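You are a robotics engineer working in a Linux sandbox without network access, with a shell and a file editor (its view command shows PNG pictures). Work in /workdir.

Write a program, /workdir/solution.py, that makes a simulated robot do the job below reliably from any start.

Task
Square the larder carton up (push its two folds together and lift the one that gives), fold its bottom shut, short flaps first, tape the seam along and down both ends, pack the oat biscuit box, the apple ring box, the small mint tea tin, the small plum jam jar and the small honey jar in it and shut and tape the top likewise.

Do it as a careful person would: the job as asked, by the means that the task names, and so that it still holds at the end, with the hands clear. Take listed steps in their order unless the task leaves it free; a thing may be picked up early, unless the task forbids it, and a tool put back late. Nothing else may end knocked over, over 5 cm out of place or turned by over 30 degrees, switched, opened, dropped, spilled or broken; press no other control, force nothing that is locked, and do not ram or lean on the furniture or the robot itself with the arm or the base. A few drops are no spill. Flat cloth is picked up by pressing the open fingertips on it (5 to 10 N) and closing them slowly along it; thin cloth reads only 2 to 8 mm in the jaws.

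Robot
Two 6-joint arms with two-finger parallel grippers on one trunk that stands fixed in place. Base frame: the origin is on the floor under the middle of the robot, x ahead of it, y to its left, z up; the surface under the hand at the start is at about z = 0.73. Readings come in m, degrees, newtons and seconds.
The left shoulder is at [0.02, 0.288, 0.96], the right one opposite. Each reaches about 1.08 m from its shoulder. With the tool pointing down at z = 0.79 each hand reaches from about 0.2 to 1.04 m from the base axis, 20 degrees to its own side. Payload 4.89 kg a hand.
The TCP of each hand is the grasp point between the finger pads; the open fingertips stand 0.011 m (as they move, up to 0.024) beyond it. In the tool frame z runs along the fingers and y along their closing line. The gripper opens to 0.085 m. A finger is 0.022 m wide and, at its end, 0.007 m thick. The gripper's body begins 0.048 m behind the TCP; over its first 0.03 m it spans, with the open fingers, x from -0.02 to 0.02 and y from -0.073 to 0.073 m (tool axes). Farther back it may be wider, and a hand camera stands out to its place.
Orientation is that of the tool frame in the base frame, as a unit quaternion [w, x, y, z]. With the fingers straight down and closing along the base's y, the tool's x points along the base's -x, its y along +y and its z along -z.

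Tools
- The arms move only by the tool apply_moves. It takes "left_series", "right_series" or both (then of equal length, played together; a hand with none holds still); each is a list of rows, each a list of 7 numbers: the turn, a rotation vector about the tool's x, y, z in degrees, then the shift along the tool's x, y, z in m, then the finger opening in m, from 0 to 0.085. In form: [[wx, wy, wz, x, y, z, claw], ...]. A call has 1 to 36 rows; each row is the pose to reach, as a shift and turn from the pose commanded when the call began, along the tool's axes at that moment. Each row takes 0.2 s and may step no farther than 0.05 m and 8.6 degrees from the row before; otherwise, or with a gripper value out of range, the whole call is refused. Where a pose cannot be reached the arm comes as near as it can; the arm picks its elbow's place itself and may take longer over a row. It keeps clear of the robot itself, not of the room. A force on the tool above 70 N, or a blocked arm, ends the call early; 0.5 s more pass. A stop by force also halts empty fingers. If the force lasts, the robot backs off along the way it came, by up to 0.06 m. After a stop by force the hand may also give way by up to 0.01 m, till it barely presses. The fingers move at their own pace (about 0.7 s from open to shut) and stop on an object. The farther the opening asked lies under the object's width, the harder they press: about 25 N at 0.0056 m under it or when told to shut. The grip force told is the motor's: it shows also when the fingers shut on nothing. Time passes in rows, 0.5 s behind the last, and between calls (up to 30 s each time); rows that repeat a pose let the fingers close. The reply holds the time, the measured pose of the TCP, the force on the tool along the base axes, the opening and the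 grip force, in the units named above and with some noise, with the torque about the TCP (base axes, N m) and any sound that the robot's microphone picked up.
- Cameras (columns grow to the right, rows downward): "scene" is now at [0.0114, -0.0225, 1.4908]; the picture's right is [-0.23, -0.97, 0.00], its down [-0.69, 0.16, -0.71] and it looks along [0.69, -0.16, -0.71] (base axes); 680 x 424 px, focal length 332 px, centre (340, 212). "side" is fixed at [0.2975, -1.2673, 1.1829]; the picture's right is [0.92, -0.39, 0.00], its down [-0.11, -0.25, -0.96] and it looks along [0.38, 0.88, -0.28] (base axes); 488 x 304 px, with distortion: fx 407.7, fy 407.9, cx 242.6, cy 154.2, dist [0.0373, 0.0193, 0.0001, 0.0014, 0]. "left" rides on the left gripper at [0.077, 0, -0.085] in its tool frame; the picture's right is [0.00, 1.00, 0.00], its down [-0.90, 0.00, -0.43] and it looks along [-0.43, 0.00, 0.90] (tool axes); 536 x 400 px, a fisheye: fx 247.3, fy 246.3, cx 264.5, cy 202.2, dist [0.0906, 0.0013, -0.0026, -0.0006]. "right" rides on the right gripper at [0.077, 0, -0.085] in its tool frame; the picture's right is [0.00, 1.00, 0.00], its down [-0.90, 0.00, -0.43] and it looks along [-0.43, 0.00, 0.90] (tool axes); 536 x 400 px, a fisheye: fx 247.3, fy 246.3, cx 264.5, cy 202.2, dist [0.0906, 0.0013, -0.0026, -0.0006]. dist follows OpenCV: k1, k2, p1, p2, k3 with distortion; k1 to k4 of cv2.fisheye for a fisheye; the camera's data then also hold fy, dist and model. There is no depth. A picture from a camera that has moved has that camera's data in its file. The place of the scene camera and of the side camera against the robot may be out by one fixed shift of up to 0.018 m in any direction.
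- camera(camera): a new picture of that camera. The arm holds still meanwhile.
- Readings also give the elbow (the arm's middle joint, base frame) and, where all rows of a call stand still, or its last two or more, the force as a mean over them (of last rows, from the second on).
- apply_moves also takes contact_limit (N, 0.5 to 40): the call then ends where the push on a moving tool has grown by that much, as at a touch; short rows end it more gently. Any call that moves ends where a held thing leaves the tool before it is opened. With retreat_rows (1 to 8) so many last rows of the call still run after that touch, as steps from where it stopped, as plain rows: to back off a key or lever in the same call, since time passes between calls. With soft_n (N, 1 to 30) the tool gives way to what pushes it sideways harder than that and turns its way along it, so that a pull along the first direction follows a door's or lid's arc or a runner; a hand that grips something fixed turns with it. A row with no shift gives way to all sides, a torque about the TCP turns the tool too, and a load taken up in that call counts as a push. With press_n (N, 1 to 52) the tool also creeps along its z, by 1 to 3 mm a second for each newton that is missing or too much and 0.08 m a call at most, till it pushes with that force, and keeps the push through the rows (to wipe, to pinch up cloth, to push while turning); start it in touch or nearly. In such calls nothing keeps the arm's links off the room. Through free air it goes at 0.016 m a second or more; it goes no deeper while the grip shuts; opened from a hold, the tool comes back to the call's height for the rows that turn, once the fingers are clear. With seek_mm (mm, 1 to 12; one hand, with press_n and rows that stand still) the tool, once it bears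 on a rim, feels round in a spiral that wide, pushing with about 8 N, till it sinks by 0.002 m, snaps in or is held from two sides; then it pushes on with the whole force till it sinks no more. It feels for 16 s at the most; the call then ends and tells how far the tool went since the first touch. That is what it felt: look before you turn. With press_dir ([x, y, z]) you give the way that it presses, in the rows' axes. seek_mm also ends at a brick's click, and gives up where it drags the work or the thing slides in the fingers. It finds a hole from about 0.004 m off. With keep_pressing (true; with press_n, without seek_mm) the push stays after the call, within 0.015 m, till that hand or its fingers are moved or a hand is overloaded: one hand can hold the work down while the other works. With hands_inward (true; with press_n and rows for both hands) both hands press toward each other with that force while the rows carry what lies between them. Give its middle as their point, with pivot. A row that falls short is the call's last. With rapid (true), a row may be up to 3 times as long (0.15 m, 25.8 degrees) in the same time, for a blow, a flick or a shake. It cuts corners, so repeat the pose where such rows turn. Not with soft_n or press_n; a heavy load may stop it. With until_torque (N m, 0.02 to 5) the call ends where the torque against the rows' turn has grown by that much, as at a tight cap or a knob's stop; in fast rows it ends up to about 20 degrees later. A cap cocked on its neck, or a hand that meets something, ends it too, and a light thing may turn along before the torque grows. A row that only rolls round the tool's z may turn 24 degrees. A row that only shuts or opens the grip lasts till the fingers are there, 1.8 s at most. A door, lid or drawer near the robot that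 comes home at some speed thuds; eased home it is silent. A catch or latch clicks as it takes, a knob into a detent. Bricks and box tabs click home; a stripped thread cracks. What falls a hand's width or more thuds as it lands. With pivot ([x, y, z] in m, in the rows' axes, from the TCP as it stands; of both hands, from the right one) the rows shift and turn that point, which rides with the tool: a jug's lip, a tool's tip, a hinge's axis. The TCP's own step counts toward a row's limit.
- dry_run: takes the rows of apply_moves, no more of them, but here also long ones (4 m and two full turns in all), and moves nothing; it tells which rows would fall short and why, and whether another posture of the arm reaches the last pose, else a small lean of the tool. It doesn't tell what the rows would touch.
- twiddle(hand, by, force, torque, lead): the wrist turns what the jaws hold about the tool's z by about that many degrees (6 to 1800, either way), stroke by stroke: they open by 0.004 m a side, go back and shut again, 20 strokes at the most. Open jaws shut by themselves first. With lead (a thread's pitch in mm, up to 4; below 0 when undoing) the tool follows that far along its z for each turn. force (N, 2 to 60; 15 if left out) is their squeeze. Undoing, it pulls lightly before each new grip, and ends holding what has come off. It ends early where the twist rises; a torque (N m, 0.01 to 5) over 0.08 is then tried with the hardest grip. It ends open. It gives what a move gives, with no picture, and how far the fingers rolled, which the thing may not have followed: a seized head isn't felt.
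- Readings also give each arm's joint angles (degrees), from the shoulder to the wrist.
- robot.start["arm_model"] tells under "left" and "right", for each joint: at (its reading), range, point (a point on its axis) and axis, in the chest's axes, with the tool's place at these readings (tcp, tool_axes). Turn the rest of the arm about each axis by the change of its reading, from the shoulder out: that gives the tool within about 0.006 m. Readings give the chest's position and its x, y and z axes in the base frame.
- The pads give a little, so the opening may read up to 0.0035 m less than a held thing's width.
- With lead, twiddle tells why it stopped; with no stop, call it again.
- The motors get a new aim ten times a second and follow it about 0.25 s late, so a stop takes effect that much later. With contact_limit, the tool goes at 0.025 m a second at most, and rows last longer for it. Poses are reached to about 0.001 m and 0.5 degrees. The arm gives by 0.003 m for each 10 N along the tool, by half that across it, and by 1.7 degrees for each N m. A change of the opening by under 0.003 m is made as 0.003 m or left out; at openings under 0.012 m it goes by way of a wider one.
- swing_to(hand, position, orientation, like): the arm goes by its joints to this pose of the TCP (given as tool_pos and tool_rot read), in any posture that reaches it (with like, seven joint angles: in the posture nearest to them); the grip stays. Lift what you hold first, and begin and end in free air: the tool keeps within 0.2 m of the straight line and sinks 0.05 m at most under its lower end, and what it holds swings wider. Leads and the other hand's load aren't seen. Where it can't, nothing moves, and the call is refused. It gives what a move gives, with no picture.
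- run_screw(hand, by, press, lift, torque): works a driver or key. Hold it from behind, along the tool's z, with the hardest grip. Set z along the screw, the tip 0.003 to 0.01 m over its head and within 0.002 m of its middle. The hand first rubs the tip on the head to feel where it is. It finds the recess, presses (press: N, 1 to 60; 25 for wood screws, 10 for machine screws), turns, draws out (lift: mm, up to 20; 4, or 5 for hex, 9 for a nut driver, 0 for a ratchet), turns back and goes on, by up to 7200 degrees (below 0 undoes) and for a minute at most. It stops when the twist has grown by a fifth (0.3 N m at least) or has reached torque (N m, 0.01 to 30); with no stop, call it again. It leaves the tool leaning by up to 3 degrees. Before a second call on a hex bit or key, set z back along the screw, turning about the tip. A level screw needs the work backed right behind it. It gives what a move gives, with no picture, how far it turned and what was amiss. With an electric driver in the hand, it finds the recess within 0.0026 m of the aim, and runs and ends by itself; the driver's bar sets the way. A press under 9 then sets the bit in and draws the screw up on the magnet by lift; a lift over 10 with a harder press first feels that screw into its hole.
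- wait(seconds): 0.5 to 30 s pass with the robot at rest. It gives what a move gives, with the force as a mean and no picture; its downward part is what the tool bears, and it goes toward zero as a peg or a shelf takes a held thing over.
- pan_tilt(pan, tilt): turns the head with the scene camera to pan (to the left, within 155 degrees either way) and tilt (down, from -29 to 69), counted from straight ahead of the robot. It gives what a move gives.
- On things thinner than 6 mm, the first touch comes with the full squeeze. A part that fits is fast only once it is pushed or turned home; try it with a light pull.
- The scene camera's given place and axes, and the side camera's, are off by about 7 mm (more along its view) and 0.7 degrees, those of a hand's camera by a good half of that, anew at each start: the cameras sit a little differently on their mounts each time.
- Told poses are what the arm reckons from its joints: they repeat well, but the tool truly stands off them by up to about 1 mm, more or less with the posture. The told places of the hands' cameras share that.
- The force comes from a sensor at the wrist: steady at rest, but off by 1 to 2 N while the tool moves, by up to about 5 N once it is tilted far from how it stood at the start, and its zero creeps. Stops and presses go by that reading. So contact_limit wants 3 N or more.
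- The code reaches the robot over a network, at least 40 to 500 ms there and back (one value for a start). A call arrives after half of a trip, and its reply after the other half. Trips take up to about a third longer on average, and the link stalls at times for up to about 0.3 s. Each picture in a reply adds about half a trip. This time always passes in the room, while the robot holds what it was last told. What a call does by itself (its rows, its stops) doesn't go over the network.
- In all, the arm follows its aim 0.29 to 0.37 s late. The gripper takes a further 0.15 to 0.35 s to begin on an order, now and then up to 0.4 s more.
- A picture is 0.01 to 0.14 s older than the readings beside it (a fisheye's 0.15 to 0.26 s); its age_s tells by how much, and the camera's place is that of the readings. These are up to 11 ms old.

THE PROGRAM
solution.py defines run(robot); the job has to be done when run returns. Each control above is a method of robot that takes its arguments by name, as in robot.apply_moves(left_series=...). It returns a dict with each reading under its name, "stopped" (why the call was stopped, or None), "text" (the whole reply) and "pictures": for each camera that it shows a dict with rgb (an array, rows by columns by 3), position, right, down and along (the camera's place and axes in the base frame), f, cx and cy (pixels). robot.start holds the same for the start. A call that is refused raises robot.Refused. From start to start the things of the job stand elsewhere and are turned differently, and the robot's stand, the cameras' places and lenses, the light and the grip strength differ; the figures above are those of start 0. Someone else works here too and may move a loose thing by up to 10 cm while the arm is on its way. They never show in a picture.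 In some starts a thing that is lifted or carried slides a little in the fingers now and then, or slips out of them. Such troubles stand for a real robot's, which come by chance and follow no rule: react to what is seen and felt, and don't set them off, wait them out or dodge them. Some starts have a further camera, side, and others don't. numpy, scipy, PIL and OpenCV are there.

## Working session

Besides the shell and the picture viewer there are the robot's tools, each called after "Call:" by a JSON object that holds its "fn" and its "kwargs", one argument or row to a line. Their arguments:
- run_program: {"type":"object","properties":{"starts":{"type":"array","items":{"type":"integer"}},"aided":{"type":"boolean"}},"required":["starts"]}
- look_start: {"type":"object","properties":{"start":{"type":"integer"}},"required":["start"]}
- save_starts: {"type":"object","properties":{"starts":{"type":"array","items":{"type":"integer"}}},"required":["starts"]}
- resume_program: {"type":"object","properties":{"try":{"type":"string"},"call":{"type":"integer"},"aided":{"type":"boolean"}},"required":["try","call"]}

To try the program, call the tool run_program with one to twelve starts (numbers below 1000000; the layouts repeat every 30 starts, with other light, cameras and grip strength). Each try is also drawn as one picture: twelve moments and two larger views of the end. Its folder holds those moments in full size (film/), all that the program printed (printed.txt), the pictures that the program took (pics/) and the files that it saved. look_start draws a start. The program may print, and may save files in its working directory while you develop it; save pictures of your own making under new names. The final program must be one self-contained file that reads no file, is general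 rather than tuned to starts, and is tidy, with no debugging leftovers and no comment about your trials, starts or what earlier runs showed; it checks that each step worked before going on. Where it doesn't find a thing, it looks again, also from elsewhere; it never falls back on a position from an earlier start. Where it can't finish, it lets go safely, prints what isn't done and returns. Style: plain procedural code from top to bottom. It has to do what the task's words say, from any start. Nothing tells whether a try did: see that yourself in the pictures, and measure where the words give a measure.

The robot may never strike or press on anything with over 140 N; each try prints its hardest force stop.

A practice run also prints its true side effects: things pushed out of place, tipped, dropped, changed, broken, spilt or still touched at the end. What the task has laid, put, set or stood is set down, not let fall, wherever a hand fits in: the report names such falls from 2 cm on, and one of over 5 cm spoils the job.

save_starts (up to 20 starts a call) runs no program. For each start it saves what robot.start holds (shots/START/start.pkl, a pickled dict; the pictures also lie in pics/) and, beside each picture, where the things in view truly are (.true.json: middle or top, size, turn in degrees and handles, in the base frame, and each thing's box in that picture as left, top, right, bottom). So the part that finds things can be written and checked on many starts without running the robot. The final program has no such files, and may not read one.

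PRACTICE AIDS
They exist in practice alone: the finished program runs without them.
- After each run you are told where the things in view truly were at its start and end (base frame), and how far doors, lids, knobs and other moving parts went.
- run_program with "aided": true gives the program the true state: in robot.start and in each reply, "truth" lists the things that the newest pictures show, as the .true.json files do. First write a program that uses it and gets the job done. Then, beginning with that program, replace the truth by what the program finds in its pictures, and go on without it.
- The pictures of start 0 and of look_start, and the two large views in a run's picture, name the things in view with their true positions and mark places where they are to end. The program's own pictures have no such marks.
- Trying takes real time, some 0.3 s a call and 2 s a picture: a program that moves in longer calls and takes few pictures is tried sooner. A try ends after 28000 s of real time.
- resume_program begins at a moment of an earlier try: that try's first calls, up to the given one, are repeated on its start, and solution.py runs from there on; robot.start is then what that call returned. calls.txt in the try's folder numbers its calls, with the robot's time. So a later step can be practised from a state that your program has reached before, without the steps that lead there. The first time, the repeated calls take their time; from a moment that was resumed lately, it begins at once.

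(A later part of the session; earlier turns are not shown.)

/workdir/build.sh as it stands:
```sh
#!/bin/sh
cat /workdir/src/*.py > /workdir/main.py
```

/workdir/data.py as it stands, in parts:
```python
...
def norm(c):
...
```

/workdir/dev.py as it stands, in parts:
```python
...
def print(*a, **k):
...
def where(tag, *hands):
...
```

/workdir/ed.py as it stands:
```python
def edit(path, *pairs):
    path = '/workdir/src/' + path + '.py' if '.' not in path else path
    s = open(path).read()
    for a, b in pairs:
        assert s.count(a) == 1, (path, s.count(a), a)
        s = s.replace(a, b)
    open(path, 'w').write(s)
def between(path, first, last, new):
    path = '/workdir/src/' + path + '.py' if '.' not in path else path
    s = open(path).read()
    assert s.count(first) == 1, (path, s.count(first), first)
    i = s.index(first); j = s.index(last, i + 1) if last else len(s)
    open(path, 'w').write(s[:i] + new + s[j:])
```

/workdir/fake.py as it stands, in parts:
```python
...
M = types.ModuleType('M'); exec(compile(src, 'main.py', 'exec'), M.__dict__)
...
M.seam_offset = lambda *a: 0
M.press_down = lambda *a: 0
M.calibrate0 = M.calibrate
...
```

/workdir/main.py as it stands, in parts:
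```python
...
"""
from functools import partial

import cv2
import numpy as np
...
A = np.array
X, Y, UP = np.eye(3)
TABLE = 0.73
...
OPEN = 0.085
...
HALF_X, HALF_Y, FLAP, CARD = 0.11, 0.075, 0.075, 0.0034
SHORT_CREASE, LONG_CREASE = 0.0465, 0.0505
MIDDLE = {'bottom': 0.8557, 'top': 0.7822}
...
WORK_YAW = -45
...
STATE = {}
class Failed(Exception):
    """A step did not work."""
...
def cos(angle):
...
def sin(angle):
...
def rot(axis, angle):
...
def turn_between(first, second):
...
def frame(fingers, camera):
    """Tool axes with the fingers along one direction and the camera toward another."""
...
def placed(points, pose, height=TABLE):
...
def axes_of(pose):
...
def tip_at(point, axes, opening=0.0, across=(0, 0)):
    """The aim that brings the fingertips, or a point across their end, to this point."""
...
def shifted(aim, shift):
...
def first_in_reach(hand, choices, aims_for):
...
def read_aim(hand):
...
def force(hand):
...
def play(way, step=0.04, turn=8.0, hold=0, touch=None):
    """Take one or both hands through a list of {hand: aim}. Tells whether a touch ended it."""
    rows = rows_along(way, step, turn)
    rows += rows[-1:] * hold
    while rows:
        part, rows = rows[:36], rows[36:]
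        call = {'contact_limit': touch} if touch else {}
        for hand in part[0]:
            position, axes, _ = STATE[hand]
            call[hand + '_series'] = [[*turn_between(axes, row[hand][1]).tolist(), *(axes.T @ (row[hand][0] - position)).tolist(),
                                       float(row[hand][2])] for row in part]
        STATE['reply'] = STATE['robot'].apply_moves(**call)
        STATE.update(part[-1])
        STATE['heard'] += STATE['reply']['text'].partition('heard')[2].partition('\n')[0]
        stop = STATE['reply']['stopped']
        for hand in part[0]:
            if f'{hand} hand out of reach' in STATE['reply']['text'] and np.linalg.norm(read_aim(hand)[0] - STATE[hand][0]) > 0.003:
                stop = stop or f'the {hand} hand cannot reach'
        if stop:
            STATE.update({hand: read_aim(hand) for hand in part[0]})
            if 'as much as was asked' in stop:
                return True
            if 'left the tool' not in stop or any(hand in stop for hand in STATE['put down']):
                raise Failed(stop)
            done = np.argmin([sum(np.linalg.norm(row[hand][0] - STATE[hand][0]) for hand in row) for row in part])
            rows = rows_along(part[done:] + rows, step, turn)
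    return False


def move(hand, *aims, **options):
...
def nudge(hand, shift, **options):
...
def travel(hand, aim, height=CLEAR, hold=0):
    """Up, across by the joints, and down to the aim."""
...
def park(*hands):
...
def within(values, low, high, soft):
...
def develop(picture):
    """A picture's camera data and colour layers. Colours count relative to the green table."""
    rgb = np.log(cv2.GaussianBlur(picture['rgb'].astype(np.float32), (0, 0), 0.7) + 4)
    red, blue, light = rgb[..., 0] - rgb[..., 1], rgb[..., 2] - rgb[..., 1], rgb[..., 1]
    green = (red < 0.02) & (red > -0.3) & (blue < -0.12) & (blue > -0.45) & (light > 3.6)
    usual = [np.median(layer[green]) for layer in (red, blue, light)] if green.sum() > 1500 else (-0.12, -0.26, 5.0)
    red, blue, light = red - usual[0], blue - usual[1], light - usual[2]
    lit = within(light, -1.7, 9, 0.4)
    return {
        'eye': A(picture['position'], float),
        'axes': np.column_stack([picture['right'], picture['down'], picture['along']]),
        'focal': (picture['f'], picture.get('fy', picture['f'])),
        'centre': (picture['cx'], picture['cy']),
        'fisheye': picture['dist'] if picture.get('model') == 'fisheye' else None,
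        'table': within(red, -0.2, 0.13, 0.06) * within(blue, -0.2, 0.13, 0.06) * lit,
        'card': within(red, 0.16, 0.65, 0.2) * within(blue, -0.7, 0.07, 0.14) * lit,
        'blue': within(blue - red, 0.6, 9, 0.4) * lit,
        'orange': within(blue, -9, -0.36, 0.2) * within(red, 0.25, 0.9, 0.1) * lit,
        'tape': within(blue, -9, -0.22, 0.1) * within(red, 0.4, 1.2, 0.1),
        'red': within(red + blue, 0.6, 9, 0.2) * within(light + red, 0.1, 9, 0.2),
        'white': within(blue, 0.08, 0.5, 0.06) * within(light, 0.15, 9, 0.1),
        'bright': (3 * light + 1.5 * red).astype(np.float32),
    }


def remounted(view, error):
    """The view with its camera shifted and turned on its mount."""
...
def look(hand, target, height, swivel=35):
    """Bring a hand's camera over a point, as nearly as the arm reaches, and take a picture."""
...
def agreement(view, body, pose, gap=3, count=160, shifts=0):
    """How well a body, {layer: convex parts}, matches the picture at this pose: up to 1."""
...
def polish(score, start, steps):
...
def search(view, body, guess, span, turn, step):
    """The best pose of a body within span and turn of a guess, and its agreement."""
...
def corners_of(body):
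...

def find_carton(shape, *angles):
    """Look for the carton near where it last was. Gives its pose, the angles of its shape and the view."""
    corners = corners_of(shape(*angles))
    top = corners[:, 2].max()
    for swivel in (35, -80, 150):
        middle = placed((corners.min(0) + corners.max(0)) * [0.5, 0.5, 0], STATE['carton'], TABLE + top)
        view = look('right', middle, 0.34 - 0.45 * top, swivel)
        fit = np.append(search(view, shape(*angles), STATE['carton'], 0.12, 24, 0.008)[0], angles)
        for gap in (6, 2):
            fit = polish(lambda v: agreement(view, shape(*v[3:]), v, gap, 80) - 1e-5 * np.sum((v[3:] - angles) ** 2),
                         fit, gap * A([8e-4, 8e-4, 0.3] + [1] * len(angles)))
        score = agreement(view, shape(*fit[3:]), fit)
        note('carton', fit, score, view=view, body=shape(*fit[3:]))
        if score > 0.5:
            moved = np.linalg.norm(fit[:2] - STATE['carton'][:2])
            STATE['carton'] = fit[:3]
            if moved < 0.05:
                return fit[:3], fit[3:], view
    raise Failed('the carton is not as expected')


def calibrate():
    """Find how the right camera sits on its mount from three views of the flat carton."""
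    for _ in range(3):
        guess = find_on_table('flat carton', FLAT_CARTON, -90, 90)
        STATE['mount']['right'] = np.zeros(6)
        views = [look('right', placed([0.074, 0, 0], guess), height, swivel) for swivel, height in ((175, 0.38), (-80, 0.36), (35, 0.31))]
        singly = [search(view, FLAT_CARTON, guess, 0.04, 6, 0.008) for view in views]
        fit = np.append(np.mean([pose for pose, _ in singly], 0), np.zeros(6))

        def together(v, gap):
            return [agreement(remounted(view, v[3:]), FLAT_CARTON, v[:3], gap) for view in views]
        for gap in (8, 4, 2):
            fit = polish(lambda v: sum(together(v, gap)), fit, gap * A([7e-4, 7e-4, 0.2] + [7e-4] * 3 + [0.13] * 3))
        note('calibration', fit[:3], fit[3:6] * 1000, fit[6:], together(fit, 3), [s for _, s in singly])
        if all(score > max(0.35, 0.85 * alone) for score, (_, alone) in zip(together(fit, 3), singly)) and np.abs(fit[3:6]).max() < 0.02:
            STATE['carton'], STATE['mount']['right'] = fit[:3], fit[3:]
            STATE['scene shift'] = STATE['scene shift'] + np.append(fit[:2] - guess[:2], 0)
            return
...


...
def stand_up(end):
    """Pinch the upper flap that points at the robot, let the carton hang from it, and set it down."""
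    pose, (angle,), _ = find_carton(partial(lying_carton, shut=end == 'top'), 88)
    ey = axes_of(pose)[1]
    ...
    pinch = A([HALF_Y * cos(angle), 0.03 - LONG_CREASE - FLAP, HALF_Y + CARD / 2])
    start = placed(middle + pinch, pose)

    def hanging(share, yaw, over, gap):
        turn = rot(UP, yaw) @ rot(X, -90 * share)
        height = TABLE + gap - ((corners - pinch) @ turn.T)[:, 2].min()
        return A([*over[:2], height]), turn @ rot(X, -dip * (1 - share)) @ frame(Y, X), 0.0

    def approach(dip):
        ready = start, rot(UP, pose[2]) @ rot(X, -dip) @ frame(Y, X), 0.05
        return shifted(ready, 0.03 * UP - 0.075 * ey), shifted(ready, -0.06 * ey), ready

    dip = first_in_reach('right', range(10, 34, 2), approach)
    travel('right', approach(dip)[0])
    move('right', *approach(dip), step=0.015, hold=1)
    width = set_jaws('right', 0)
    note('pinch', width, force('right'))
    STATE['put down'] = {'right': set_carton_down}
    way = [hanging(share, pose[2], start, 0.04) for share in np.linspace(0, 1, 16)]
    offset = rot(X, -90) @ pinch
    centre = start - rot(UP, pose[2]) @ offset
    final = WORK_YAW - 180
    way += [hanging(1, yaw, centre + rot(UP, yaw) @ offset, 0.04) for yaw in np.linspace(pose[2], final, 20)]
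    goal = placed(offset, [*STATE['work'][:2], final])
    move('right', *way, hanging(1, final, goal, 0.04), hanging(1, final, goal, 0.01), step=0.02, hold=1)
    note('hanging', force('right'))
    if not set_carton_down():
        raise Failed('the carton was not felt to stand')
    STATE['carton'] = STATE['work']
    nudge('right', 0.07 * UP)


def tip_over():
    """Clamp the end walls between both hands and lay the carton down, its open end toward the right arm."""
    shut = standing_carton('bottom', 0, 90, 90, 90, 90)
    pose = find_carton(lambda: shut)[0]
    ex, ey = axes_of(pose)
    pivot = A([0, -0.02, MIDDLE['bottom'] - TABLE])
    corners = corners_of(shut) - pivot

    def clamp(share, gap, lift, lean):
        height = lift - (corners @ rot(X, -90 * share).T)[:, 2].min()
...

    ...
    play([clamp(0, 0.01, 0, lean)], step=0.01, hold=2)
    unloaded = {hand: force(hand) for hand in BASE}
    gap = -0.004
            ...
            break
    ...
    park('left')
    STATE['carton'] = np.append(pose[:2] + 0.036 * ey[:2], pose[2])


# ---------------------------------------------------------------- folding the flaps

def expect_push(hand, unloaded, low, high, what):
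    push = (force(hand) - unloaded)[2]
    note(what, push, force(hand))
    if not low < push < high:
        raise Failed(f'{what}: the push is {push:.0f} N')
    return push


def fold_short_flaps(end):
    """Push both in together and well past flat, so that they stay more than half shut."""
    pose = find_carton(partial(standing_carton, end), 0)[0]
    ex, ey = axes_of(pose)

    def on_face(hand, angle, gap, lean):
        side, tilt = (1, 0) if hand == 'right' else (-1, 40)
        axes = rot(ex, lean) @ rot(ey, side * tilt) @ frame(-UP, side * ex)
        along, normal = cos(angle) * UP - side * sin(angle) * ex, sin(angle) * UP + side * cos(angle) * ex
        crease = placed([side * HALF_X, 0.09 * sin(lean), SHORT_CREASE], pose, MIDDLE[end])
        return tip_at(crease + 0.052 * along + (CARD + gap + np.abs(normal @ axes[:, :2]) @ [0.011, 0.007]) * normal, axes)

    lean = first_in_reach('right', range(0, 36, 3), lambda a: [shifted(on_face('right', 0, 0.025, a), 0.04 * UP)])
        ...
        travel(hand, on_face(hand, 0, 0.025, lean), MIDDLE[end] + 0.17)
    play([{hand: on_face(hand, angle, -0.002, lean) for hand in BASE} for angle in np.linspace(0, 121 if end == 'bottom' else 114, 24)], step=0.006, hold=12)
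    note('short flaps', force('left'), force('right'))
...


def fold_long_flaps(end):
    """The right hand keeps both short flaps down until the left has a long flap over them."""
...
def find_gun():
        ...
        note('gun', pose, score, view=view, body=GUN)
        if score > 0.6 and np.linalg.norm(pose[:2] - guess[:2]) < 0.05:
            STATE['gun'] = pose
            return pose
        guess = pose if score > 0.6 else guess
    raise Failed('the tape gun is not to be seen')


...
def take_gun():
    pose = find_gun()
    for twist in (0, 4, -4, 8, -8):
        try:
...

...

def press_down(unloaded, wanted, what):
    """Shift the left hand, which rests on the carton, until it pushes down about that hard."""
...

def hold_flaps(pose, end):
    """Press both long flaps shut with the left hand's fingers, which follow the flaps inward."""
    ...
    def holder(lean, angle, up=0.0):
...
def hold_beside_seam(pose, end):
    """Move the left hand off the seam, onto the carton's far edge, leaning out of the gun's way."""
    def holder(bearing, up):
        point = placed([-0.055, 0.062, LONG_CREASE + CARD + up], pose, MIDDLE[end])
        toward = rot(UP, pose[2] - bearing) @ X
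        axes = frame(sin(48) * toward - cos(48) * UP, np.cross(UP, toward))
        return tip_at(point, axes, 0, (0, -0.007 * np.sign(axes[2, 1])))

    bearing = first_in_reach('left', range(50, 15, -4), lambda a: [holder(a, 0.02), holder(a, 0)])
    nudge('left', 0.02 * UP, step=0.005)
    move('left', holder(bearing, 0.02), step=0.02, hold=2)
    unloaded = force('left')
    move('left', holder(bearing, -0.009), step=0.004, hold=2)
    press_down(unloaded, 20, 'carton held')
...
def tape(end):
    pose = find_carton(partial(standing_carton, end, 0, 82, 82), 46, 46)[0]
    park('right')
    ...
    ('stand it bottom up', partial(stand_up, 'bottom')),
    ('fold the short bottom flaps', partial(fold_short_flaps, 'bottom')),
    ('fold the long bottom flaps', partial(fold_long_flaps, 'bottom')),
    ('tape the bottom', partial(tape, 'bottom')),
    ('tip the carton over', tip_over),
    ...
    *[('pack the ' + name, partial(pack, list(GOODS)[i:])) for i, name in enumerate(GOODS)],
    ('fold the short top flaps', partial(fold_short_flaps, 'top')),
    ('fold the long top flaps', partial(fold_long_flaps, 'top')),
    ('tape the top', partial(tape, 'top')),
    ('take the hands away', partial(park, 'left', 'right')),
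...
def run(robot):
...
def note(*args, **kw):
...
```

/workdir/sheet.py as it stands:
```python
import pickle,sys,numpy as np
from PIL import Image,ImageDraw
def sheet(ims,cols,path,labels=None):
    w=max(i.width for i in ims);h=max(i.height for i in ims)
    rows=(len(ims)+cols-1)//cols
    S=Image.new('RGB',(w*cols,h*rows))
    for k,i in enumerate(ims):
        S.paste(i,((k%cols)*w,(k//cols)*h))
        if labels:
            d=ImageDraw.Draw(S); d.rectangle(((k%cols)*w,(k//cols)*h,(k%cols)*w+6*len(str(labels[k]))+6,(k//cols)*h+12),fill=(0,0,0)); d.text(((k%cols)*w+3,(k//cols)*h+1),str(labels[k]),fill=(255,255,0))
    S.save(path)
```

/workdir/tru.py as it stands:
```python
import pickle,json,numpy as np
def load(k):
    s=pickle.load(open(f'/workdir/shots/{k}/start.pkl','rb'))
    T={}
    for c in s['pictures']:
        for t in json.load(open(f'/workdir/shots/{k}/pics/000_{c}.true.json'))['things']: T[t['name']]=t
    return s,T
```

```bash
cd /workdir && python3 - <<'EOF'
from ed import edit, between
edit('a_base',
 ("from functools import partial\n", "from functools import partial\nfrom itertools import product\n"),
 ("""            if f'{hand} hand out of reach' in STATE['reply']['text'] and np.linalg.norm(read_aim(hand)[0] - STATE[hand][0]) > 0.003:
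                stop = stop or f'the {hand} hand cannot reach'
""", """            position, axes, _ = read_aim(hand)
            slack = 0.003 if f'{hand} hand out of reach' in STATE['reply']['text'] else 0.04
            if np.linalg.norm(position - STATE[hand][0]) > slack or np.linalg.norm(turn_between(axes, STATE[hand][1])) > 10:
                stop = stop or f'the {hand} hand cannot reach'
"""),
 ("""            if 'left the tool' not in stop or any(hand in stop for hand in STATE['put down']):
                raise Failed(stop)
""", """            if 'left the tool' not in stop:
                raise Failed(stop)
            if any(hand in stop for hand in STATE['put down']):
                STATE['put down'] = {}
                raise Failed('it slipped out of the fingers')
"""))
edit('b_sight', ("within(blue, -9, -0.36, 0.2) * within(red, 0.25, 0.9, 0.1)", "within(blue, -9, -0.27, 0.3) * within(red, 0.25, 0.9, 0.1)"))
between('c_find', "def find_carton(", "def calibrate", '''def find_carton(shape, *ranges):
    """Look for the carton near where it last was. Each angle of its shape is given as (expected, least, most).

    Gives its pose, these angles and the view.
    """
    expected = A([angle for angle, _, _ in ranges], float)
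    corners = corners_of(shape(*expected))
    top = corners[:, 2].max()
    for swivel in (35, -80, 150):
        middle = placed((corners.min(0) + corners.max(0)) * [0.5, 0.5, 0], STATE['carton'], TABLE + top)
        view = look('right', middle, 0.34 - 0.45 * top, swivel)

        def match(v, gap):
            return agreement(view, shape(*v[3:]), v, gap, 80) - 1e-5 * np.sum((v[3:] - expected) ** 2)
        fit = np.append(STATE['carton'], expected)
        for span in (0.12, 0.04):
            fit[:3] = search(view, shape(*fit[3:]), fit[:3], span, 200 * span, 0.008)[0]
            for index, (_, least, most) in enumerate(ranges, 3):
                fit[index] = max(np.arange(least, most + 1, 4), key=lambda a: match(np.where(np.arange(len(fit)) == index, a, fit), 4))
            for gap in (6, 2):
                fit = polish(partial(match, gap=gap), fit, gap * A([8e-4, 8e-4, 0.3] + [1] * len(ranges)))
            score = agreement(view, shape(*fit[3:]), fit)
            if score > 0.75:
                break
        note('carton', fit, score, view=view, body=shape(*fit[3:]))
        if score > 0.5:
            moved = np.linalg.norm(fit[:2] - STATE['carton'][:2])
            STATE['carton'] = fit[:3]
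            if moved < 0.05:
                return fit[:3], fit[3:], view
    raise Failed('the carton is not as expected')


''')
edit('d_carton',
 ("find_carton(partial(lying_carton, shut=end == 'top'), 88)", "find_carton(partial(lying_carton, shut=end == 'top'), (88, 60, 112))"),
 ("""    def hanging(share, yaw, over, gap):
        turn = rot(UP, yaw) @ rot(X, -90 * share)
        height = TABLE + gap - ((corners - pinch) @ turn.T)[:, 2].min()
        return A([*over[:2], height]), turn @ rot(X, -dip * (1 - share)) @ frame(Y, X), 0.0

    def approach(dip):
        ready = start, rot(UP, pose[2]) @ rot(X, -dip) @ frame(Y, X), 0.05
        return shifted(ready, 0.03 * UP - 0.075 * ey), shifted(ready, -0.06 * ey), ready

    dip = first_in_reach('right', range(10, 34, 2), approach)
    travel('right', approach(dip)[0])
    move('right', *approach(dip), step=0.015, hold=1)
""", """    offset = rot(X, -90) @ pinch
    centre = start - rot(UP, pose[2]) @ offset

    def aims(choice):
        side, final, dip = choice

        def hanging(share, yaw, over, gap):
            turn = rot(UP, yaw) @ rot(X, -90 * share)
            height = TABLE + gap - ((corners - pinch) @ turn.T)[:, 2].min()
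            return A([*over[:2], height]), turn @ rot(X, -dip * (1 - share)) @ frame(Y, side * X), 0.0
        ready = start, hanging(0, pose[2], start, 0)[1], 0.05
        goal = placed(offset, [*STATE['work'][:2], final])
        return [shifted(ready, 0.03 * UP - 0.075 * ey), shifted(ready, -0.06 * ey), ready,
                *[hanging(share, pose[2], start, 0.04) for share in np.linspace(0, 1, 16)],
                *[hanging(1, yaw, centre + rot(UP, yaw) @ offset, 0.04) for yaw in np.linspace(pose[2], final, 20)],
                hanging(1, final, goal, 0.04), hanging(1, final, goal, 0.01)]

    way = aims(first_in_reach('right', product((1, -1), (WORK_YAW - 180,), range(10, 34, 2)), aims))
    travel('right', way[0])
    move('right', *way[:3], step=0.015, hold=1)
"""),
 ("    start = placed(middle + pinch, pose)\n\n", "    start = placed(middle + pinch, pose)\n"))
between('d_carton', "    way = [hanging(share, pose[2], start, 0.04) for", "    note('hanging'", "    move('right', *way[3:], step=0.02, hold=1)\n")
between('d_carton', "    def clamp(share, gap, lift, lean):", "    unloaded = {hand", '''    def clamp(share, gap, lift, choice):
        ahead, lean = choice
        height = lift - (corners @ rot(X, -90 * share).T)[:, 2].min()
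        centre = placed([0, np.interp(share, [0, 1], [pivot[1], ahead]), height], pose)
        turning = rot(ex, 55 - 90 * share) @ frame(cos(40) * ex - sin(40) * UP, -UP)
        still = rot(ex, lean) @ frame(-sin(28) * ex - cos(28) * UP, ex)
        return {'left': tip_at(centre - (HALF_X + CARD + gap) * ex, turning, 0.05, (-0.011, 0)),
                'right': tip_at(centre + (HALF_X + CARD + gap) * ex, still, 0, (-0.011, 0))}

    choice = first_in_reach('right', product((0.036, 0.01, -0.02), range(0, 85, 5)),
                            lambda c: [clamp(share, 0.03, 0.02, c)['right'] for share in (0, 0.4, 1)])
    for hand in ('right', 'left'):
        travel(hand, clamp(0, 0.03, 0.02, choice)[hand])
    play([clamp(0, 0.01, 0, choice)], step=0.01, hold=2)
''')
s=open('src/d_carton.py').read()
i=s.index("    unloaded = {hand"); j=s.index("# ---------------------------------------------------------------- folding")
s=s[:i]+s[i:j].replace(", lean)", ", choice)").replace("0.036 * ey", "choice[0] * ey")+s[j:]
open('src/d_carton.py','w').write(s)
edit('d_carton',
 ("find_carton(partial(standing_carton, end), 0)[0]", "find_carton(partial(standing_carton, end), (0, -12, 12), (0, 0, 80), (0, 0, 80))[0]"),
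 ("""        return tip_at(crease + 0.052 * along""", """        radius = 0.052 if hand == 'right' else np.interp(angle, [45, 90], [0.046, 0.054])
        return tip_at(crease + radius * along"""),
 ("np.linspace(0, 121 if end == 'bottom' else 114, 24)", "np.linspace(0, 121 if end == 'bottom' else 115, 24)"))
between('d_carton', "def expect_push(", "def fold_short_flaps", '''def expect_push(hand, unloaded, low, high, what):
    push = (force(hand) - unloaded)[2]
    note(what, push, force(hand))
    if not low < push < high:
        raise Failed(f'{what}: the push is {push:.0f} N')


def press_down(unloaded, wanted, what):
    """Shift the left hand, which rests on the carton, until it pushes down about that hard. Gives the shift."""
    start = STATE['left'][0]
    for _ in range(4):
        push = (force('left') - unloaded)[2]
        note(what, push, force('left'))
        if abs(push - wanted) < 0.2 * wanted:
            return STATE['left'][0] - start
        nudge('left', np.clip(0.0005 * (push - wanted), -0.003, 0.003) * UP, step=0.003, hold=2)
    raise Failed(f'{what}: the push is {push:.0f} N')


''')
between('d_carton', "def fold_long_flaps(end):", None, '''def fold_long_flap(pose, end, side, start, half_way):
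    """Press on the edge of a long flap, which keeps the carton from sliding, and draw it shut."""
    ex, ey = axes_of(pose)

    def on_edge(angle, lean, up=0.0):
        push = min(16, 5.3 / max(sin(angle), 0.01))
        inward = np.interp(angle, [30, 50, 90], [FLAP, FLAP, FLAP - 0.006]) * sin(angle) - CARD / 2 * cos(angle) - 0.003 * cos(angle) ** 2
        height = FLAP * cos(angle) + CARD * sin(angle) - 0.00036 * push
        point = placed([-0.085, side * (HALF_Y - inward), LONG_CREASE + height + up], pose, MIDDLE[end])
        return tip_at(point, frame(sin(lean) * ex - cos(lean) * UP, -ey), 0, (0, 0.007))

    lean = first_in_reach('left', range(35, 60, 4), lambda a: [on_edge(0, a, 0.02), on_edge(90, a)])
    if STATE['left'][2] > 0:
        travel('left', shifted(on_edge(start, lean, 0.03), -0.04 * ex))
    move('left', on_edge(start, lean, 0.02), step=0.02, hold=1)
    unloaded = force('left')
    move('left', on_edge(start, lean, 0.008), on_edge(start, lean), step=0.003, hold=2)
    sunk = press_down(unloaded, 14, 'edge of a long flap')[2] if start < 15 else 0
    move('left', *[on_edge(angle, lean, sunk * cos(angle)) for angle in np.linspace(start, 52, 18)], step=0.004, hold=2)
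    expect_push('left', unloaded, 2, 25, 'long flap half shut')
    half_way()
    move('left', *[on_edge(angle, lean, sunk * cos(angle)) for angle in np.linspace(52, 91, 12)], step=0.005, hold=8)
    expect_push('left', unloaded, 2, 30, 'long flap shut')
    move('left', *[on_edge(angle, lean) for angle in np.linspace(90, 45, 6)], on_edge(45, lean, 0.05), step=0.012)


def fold_long_flaps(end):
    """The right hand keeps both short flaps down until the left has a long flap over them."""
    pose, (_, far, near, left, right), _ = find_carton(partial(standing_carton, end), (0, -8, 8), (66, 30, 86), (66, 30, 86), (0, 0, 52), (0, 0, 52))
    ex, ey = axes_of(pose)
    if min(far, near) < 52:
        fold_short_flaps(end)
        raise Failed('the short flaps had sprung back')
    if left < 38:
        keeper = tip_at(placed([FLAP * (sin(near) - sin(far)) / 2, -0.03, LONG_CREASE - 0.008], pose, MIDDLE[end]), frame(-UP, -ey), OPEN)
        travel('right', shifted(keeper, 0.1 * UP), MIDDLE[end] + 0.2, hold=2)
        unloaded = force('right')
        move('right', keeper, step=0.012, hold=2, touch=20)
        expect_push('right', unloaded, -3, 15, 'short flaps held')
        away = shifted(keeper, 0.11 * UP - 0.005 * ey), shifted(keeper, 0.14 * UP + 0.05 * ex - 0.1 * ey)
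        fold_long_flap(pose, end, 1, left, partial(move, 'right', *away, step=0.02))
    else:
        park('right')
    if right < 38:
        fold_long_flap(pose, end, -1, right, lambda: None)
    park('left')


''')
between('e_tape', "def press_down(", "def hold_flaps", "")
edit('e_tape',
 ("for twist in (0, 4, -4, 8, -8):", "for twist in (0, 4, -4, 8, -8, 12, -12, 16, -16):"),
 ("if score > 0.6 and np", "if score > 0.35 and np"), ("pose if score > 0.6 else", "pose if score > 0.35 else"),
 ("    def holder(bearing, up):\n", "    def holder(choice, up):\n        lean, bearing = choice\n"),
 ("frame(sin(48) * toward - cos(48) * UP,", "frame(sin(lean) * toward - cos(lean) * UP,"),
 ("bearing = first_in_reach('left', range(50, 15, -4), lambda a: [holder(a, 0.02), holder(a, 0)])", "choice = first_in_reach('left', product((48, 56, 64), range(50, 15, -4)), lambda c: [holder(c, 0.02), holder(c, 0)])"),
 ("holder(bearing, 0.02), step", "holder(choice, 0.02), step"), ("holder(bearing, -0.009)", "holder(choice, -0.01)"),
 ("find_carton(partial(standing_carton, end, 0, 82, 82), 46, 46)", "find_carton(partial(standing_carton, end, 0, 86, 86), (46, 30, 90), (46, 30, 90))"))
EOF
./build.sh; python3 - <<'EOF'
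import main as M, numpy as np
ex,ey=M.axes_of([0,0,-45]); print(M.frame(M.sin(35)*ex-M.cos(35)*M.UP,-ey)[2,1])
from tru import load
s,T=load(0); print([j['range'] for j in s['arm_model']['right']['joints']] if 'joints' in s['arm_model']['right'] else s['arm_model']['right'].keys())
EOF
python3 /tmp/dbg.py 7 21 28 26 2>&1 | cut -c1-200
```

```text
-0.573576436351046
dict_keys(['at', 'range', 'point', 'axis', 'slides', 'tcp', 'tool_axes'])
Traceback (most recent call last):
  File "/tmp/dbg.py", line 20, in <module>
    W['seen']=set(); fake.job(k)
                     ~~~~~~~~^^^
  File "/workdir/fake.py", line 108, in job
    try: step()
         ~~~~^^
  File "main.py", line 801, in fold_long_flaps
    fold_long_flap(pose, end, 1, left, partial(move, 'right', *away, step=0.02))
    ~~~~~~~~~~~~~~^^^^^^^^^^^^^^^^^^^^^^^^^^^^^^^^^^^^^^^^^^^^^^^^^^^^^^^^^^^^^^
  File "main.py", line 778, in fold_long_flap
    sunk = press_down(unloaded, 14, 'edge of a long flap')[2] if start < 15 else 0
           ~~~~~~~~~~~~~~~~~~~~~~~~~~~~~~~~~~~~~~~~~~~~~~~^^^
TypeError: 'int' object is not subscriptable
```

```bash
cd /workdir && ls runs/053_start4/pics | head -12 | tr '\n' ' '; ls runs/053_start4/pics/*.png | wc -l; grep -c camera runs/053_start4/calls.txt; head -14 runs/053_start4/calls.txt | tr '\n' ';'; cat runs/053_start4/pics/$(ls runs/053_start4/pics | grep "right.json" | sed -n 2p) | head -c 700; cat data.py | head -30; du -sh runs; df -h . | tail -1
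```

```text
000_left.json 000_left.png 000_right.json 000_right.png 000_scene.json 000_scene.png 000_side.json 000_side.png 004_scene.json 004_scene.png 007_right.json 007_right.png 52
48
1 2.0 s apply_moves;2 5.5 s apply_moves;3 5.7 s camera;4 11.1 s apply_moves;5 11.3 s camera;6 16.6 s apply_moves;7 16.8 s camera;8 25.0 s apply_moves;9 26.1 s apply_moves;10 26.4 s camera;11 33.5 s apply_moves;12 33.7 s camera;13 36.2 s camera;14 42.4 s apply_moves;{"position": [0.6408, -0.2188, 1.1097], "right": [-0.2453, 0.9695, -0.0031], "down": [0.9336, 0.237, 0.2685], "along": [0.261, 0.063, -0.9633], "f": 247.3, "cx": 264.5, "cy": 202.2, "fy": 246.3, "dist": [0.0906, 0.0013, -0.0026, -0.0006], "model": "fisheye", "age_s": 0.196}import pickle, glob, json, numpy as np
from cam import *
from tru import load
def norm(c):
    return {k:(np.array(v) if isinstance(v,list) else v) for k,v in c.items()}
def looks(k):
    log,T=pickle.load(open(f'/workdir/runs/029_start{k}/looks.pkl','rb'))
    return [(t,cam,norm(c),r) for t,cam,c,r in log],T
KS=[3,7,9,19,26,28]
880M	runs
/dev/vda        252G  2.5G   79G   3% /
```

```bash
cd /workdir && python3 - <<'EOF'
from ed import edit, between
edit('d_carton', ("    if STATE['left'][2] > 0:\n", "    if np.linalg.norm(STATE['left'][0] - on_edge(start, lean)[0]) > 0.2:\n"),
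 ("def fold_short_flaps(end):\n", "def fold_short_flaps(pose, end):\n"),
 ("    pose = find_carton(partial(standing_carton, end), (0, -12, 12), (0, 0, 80), (0, 0, 80))[0]\n", ""),
 ("def fold_long_flaps(end):\n", "def fold_long_flaps(pose, end, far, near, left, right):\n"),
 ("""    pose, (_, far, near, left, right), _ = find_carton(partial(standing_carton, end), (0, -8, 8), (66, 30, 86), (66, 30, 86), (0, 0, 52), (0, 0, 52))
""", ""),
 ("""    if min(far, near) < 52:
        fold_short_flaps(end)
        raise Failed('the short flaps had sprung back')
""", ""))
open('src/d_carton.py','a').write('''def fold_flaps(end):
    """Look how far the flaps are, and fold whichever are next until all lie in."""
    short, long = 0, 0
    for _ in range(5):
        pose, (_, far, near, left, right), _ = find_carton(
            partial(standing_carton, end), (0, -12, 12), *[(short, 0, 88)] * 2, *[(long, 0, 56)] * 2)
        if min(far, near) < 55:
            fold_short_flaps(pose, end)
            short = 66
        elif min(left, right) < 38:
            fold_long_flaps(pose, end, far, near, left, right)
            short, long = 86, 46
        else:
            return
    raise Failed('the flaps do not stay folded')


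''')
edit('g_run', ("""    ('fold the short bottom flaps', partial(fold_short_flaps, 'bottom')),
    ('fold the long bottom flaps', partial(fold_long_flaps, 'bottom')),
""", "    ('fold the bottom shut', partial(fold_flaps, 'bottom')),\n"),
("""    ('fold the short top flaps', partial(fold_short_flaps, 'top')),
    ('fold the long top flaps', partial(fold_long_flaps, 'top')),
""", "    ('fold the top shut', partial(fold_flaps, 'top')),\n"))
edit('fake.py', ("M.press_down = lambda *a: 0", "M.press_down = lambda *a: np.zeros(3)"))
open('rec.py','w').write('''"""Offline access to the pictures and log of a run."""
import glob, json, os, re, numpy as np
from PIL import Image
import main as M
A = np.array
def pictures(d):
    calls = [int(l.split()[0]) for l in open(d + '/calls.txt') if l.split()[-1] == 'camera']
    fs = sorted((f for f in glob.glob(d + '/pics/*.png') if not os.path.basename(f).startswith('000')), key=lambda f: int(os.path.basename(f).split('_')[0]))
    return dict(zip(calls[-len(fs):], fs))
def nums(s): return A([float(x) for x in re.findall(r'-?\\d+\\.?\\d*(?:e-?\\d+)?', s)])
def mount(d):
    for l in open(d + '/log.txt'):
        if 'calibration' in l: v = nums(l.split('calibration:')[1]); m = np.append(v[3:6] / 1000, v[6:9])
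    return m
def view(f, m=np.zeros(6)):
    p = json.load(open(f[:-4] + '.json')); p['rgb'] = np.array(Image.open(f).convert('RGB'))
    return dict(M.remounted(M.develop(p), m), rgb=p['rgb'])
def entries(d, tag):
    L = open(d + '/log.txt').read().split('\\n'); step = ''
    for i, l in enumerate(L):
        if l.startswith('=='): step = l[3:].split(' (')[0] if 'gun in hand' not in l else step
        m = re.match(r' +#(\\d+) \\d+s ' + tag + r': (.*)', l)
        if m: yield int(m.group(1)), step, m.group(2), L[i + 1]
''')
open('/tmp/t1.py','w').write('''import sys; sys.path.insert(0,'/workdir')
from rec import *
from functools import partial
import time
np.set_printoptions(suppress=True, precision=0, linewidth=200)
out={}
M.note=lambda tag,fit,score,**k: out.update(fit=fit,score=score)
for k in sys.argv[1:]:
    d=f'/workdir/runs/053_start{k}'; P=pictures(d); m=mount(d); last=None
    for n,step,txt,tr in entries(d,'carton'):
        old=nums(txt.split(']')[0])
        if not step.startswith(('fold','tape')) or len(old)==3: continue
        end='top' if 'top' in step else 'bottom'; v=view(P[n],m); M.look=lambda *a: v
        T=dict(re.findall(r'(\\w+)=(-?\\d+)',tr)); e=end[0]
        res=[]
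        for short,long in ((0,0),{'fold the s':(0,0),'fold the l':(66,0)}.get(step[:10],(86,46))):
            M.STATE['carton']=old[:3]+[0.015,-0.01,2]
            try: M.find_carton(partial(M.standing_carton,end),(0,-12,12),*[(short,0,88)]*2,*[(long,0,56)]*2)
            except M.Failed: pass
            res.append(f"{(out['fit'][:3]-old[:3])*[1000,1000,1]} {out['fit'][3:]} {out['score']:.2f}")
        print(k,n,step[:16],' | '.join(res),'T',[int(T.get(w+e+'f',-99)) for w in 'rlfb'])
''')
EOF
./build.sh; (python3 /tmp/t1.py 4 1 > /tmp/a.txt & python3 /tmp/t1.py 9 > /tmp/b.txt; wait); cat /tmp/a.txt /tmp/b.txt | sed 's/\. / /g; s/  */ /g'
```

```text
4 52 fold the short b [ 2 -1 -0.] [ 8 1 -2 1 -1.] 0.78 | [ 2 -1 -0.] [ 8 1 -2 1 -1.] 0.78 T [0, 0, 0, 0]
4 63 fold the long bo [ 10 -13 0.] [ 4 8 12 -3 1.] 0.45 | [-3 -3 0.] [ 3 82 66 -5 3.] 0.81 T [65, 78, 0, -1]
4 80 tape the bottom [-2 34 0.] [-1 2 3 -0 -2.] 0.23 | [ 0 -0 0.] [ 1 86 88 46 49.] 0.96 T [87, 87, 44, 48]
4 271 fold the short t [-0 1 0.] [ 0 -1 1 1 -0.] 0.94 | [-0 1 0.] [ 0 -1 1 1 -0.] 0.94 T [0, 0, 1, 0]
4 282 fold the long to [-13 13 0.] [-0 6 6 0 -0.] 0.69 | [0 0 0.] [ 0 71 67 1 -0.] 0.96 T [64, 62, 1, 0]
4 299 tape the top [21 8 -0.] [-0 23 12 7 -2.] 0.34 | [ 0 -0 0.] [-0 79 83 47 52.] 0.94 T [87, 87, 45, 46]
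1 52 fold the short b [-1 2 0.] [ 8 -3 1 1 -1.] 0.74 | [-1 2 0.] [ 8 -3 1 1 -1.] 0.74 T [0, 0, 0, 0]
1 63 fold the long bo [ 13 -20 0.] [ 4 0 6 -4 4.] 0.47 | [0 0 0.] [ 4 83 64 1 -0.] 0.78 T [62, 80, 0, 0]
1 80 tape the bottom [-27 -2 -0.] [-0 8 28 -1 5.] 0.26 | [0 0 0.] [ 1 86 95 44 48.] 0.94 T [87, 87, 42, 47]
1 104 tape the bottom [-2 32 1.] [-1 -1 14 7 -2.] 0.27 | [-0 0 0.] [ 1 81 77 56 54.] 0.89 T [87, 87, 53, 52]
1 128 tape the bottom [-2 33 1.] [-1 -1 1 7 -1.] 0.27 | [-0 0 0.] [ 1 79 96 55 54.] 0.91 T [87, 87, 53, 52]
9 52 fold the short b [-1 1 -0.] [ 7 -3 1 -0 -0.] 0.72 | [-1 1 -0.] [ 7 -3 1 -0 -0.] 0.72 T [0, 0, 0, 0]
9 63 fold the long bo [ 21 -15 0.] [ 3 5 4 3 -4.] 0.50 | [2 2 0.] [ 3 76 74 2 -3.] 0.78 T [66, 75, 0, 0]
9 72 fold the long bo [ 23 -16 0.] [ 4 11 -0 3 -4.] 0.44 | [0 0 0.] [ 4 77 69 -0 -1.] 0.83 T [66, 75, 0, 0]
9 89 tape the bottom [ 3 19 1.] [ 2 12 27 -1 3.] 0.27 | [ 0 0 -0.] [ 1 84 87 46 49.] 0.95 T [87, 87, 44, 48]
9 303 fold the short t [-0 -0 0.] [ 1 -0 -0 1 1.] 0.92 | [-0 -0 0.] [ 1 -0 -0 1 1.] 0.92 T [0, 0, 1, 0]
9 314 fold the long to [ 13 -12 0.] [ 1 3 6 1 -0.] 0.69 | [1 1 0.] [ 0 66 66 2 -1.] 0.94 T [64, 63, 1, 0]
9 329 fold the long to [ 7 -15 -0.] [ 0 -3 7 4 4.] 0.72 | [ 0 0 -0.] [-0 72 65 8 -0.] 0.95 T [68, 76, 9, 0]
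9 344 fold the long to [-3 4 -0.] [-1 13 -3 11 -0.] 0.73 | [ 1 1 -0.] [-0 69 65 11 -1.] 0.90 T [73, 79, 11, 0]
```

```bash
cd /workdir && python3 - <<'EOF'
from ed import edit, between
between('c_find', "def find_carton(", "def calibrate", '''def fit_carton(view, shape, angles):
    fit = np.append(search(view, shape(*angles), STATE['carton'], 0.12, 24, 0.008)[0], angles)
    for gap in (10, 5, 2):
        fit = polish(lambda v: agreement(view, shape(*v[3:]), v, gap, 60) - 1e-5 * np.sum((v[3:] - angles) ** 2),
                     fit, gap * A([8e-4, 8e-4, 0.3] + [1] * len(angles)))
    return agreement(view, shape(*fit[3:]), fit), fit


def find_carton(shape, *states):
    """Look for the carton near where it last was. Each state is a guess at its shape's angles. Gives pose and angles."""
    states = states or [()]
    corners = corners_of(shape(*states[0]))
    top = corners[:, 2].max()
    for swivel in (35, -80, 150):
        middle = placed((corners.min(0) + corners.max(0)) * [0.5, 0.5, 0], STATE['carton'], TABLE + top)
        view = look('right', middle, 0.34 - 0.45 * top, swivel)
        score, fit = max((fit_carton(view, shape, angles) for angles in states), key=lambda found: found[0])
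        note('carton', fit, score, view=view, body=shape(*fit[3:]))
        if score > 0.55:
            moved = np.linalg.norm(fit[:2] - STATE['carton'][:2])
            STATE['carton'] = fit[:3]
            if moved < 0.05:
                return fit[:3], fit[3:]
    raise Failed('the carton is not as expected')


''')
edit('d_carton', ("pose, (angle,), _ = find_carton(partial(lying_carton, shut=end == 'top'), (88, 60, 112))", "pose, (angle,) = find_carton(partial(lying_carton, shut=end == 'top'), [88])"))
between('d_carton', "    short, long = 0, 0\n", "    raise Failed('the flaps do not", '''    states = (0, 0, 0, 0, 0), (0, 66, 66, 0, 0), (0, 80, 80, 40, 0), (0, 86, 86, 46, 46)
    for _ in range(5):
        pose, (_, far, near, left, right) = find_carton(partial(standing_carton, end), *states)
        if min(far, near) < 55:
            fold_short_flaps(pose, end)
        elif min(left, right) < 38:
            fold_long_flaps(pose, end, far, near, left, right)
        else:
            return
''')
edit('e_tape', ("(46, 30, 90), (46, 30, 90))", "(46, 46), (90, 90))"))
edit('/tmp/t1.py', ("for short,long in ((0,0),{'fold the s':(0,0),'fold the l':(66,0)}.get(step[:10],(86,46))):", "for t0 in [time.time()]:"),
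 ("(0,-12,12),*[(short,0,88)]*2,*[(long,0,56)]*2)", "(0, 0, 0, 0, 0), (0, 66, 66, 0, 0), (0, 80, 80, 40, 0), (0, 86, 86, 46, 46))"), ("{out['score']:.2f}", "{out['score']:.2f} {time.time()-t0:.0f}s"))
EOF
./build.sh; (python3 /tmp/t1.py 4 1 > /tmp/a.txt & python3 /tmp/t1.py 9 > /tmp/b.txt; wait); cat /tmp/a.txt /tmp/b.txt | sed 's/\. / /g; s/  */ /g'
```

```text
4 52 fold the short b [ 1 1 -0.] [ 8 -0 -0 1 -1.] 0.78 7s T [0, 0, 0, 0]
4 63 fold the long bo [2 2 0.] [ 3 80 67 1 -2.] 0.84 7s T [65, 78, 0, -1]
4 80 tape the bottom [ 0 -0 0.] [ 1 90 91 45 49.] 0.97 6s T [87, 87, 44, 48]
4 271 fold the short t [-2 3 0.] [ 0 -3 3 1 -1.] 0.92 7s T [0, 0, 1, 0]
4 282 fold the long to [2 2 0.] [-0 69 65 2 -2.] 0.96 7s T [64, 62, 1, 0]
4 299 tape the top [ 0 -0 0.] [-0 92 96 47 49.] 0.97 8s T [87, 87, 45, 46]
1 52 fold the short b [-1 3 -0.] [ 8 -3 2 2 -1.] 0.74 7s T [0, 0, 0, 0]
1 63 fold the long bo [1 1 0.] [ 3 80 70 1 -1.] 0.75 7s T [62, 80, 0, 0]
1 80 tape the bottom [0 0 0.] [ 2 93 93 44 48.] 0.94 7s T [87, 87, 42, 47]
1 104 tape the bottom [ 0 -0 -0.] [ 1 83 92 55 53.] 0.93 6s T [87, 87, 53, 52]
1 128 tape the bottom [-0 -0 0.] [ 1 82 94 55 53.] 0.92 7s T [87, 87, 53, 52]
9 52 fold the short b [ 1 4 -0.] [ 8 -3 1 3 -3.] 0.72 7s T [0, 0, 0, 0]
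9 63 fold the long bo [ 1 0 -0.] [ 3 76 68 0 -1.] 0.83 7s T [66, 75, 0, 0]
9 72 fold the long bo [0 1 0.] [ 4 75 69 0 -1.] 0.83 6s T [66, 75, 0, 0]
9 89 tape the bottom [-0 0 0.] [ 1 90 90 46 49.] 0.95 6s T [87, 87, 44, 48]
9 303 fold the short t [1 1 0.] [ 0 -0 -0 2 -1.] 0.90 7s T [0, 0, 1, 0]
9 314 fold the long to [2 2 0.] [-0 66 67 2 -2.] 0.94 7s T [64, 63, 1, 0]
9 329 fold the long to [-2 -2 -0.] [-1 71 69 6 2.] 0.94 7s T [68, 76, 9, 0]
9 344 fold the long to [ 0 1 -0.] [-0 60 64 11 -1.] 0.94 7s T [73, 79, 11, 0]
```

```bash
cd /workdir && sed -i 's/if min(far, near) < 55:/if min(far, near) < 50:/' src/d_carton.py && python3 - <<'EOF'
import glob
from sheet import *
fs=['runs/053_start1/o_052_carton.png','runs/053_start1/o_063_carton.png']
ims=[Image.open(f).convert('RGB').crop((90,20,450,300)).resize((720,560),Image.LANCZOS) for f in fs]
sheet(ims,2,'/tmp/v.png',[f[5:] for f in fs])
EOF
```

```text
(no output)
```

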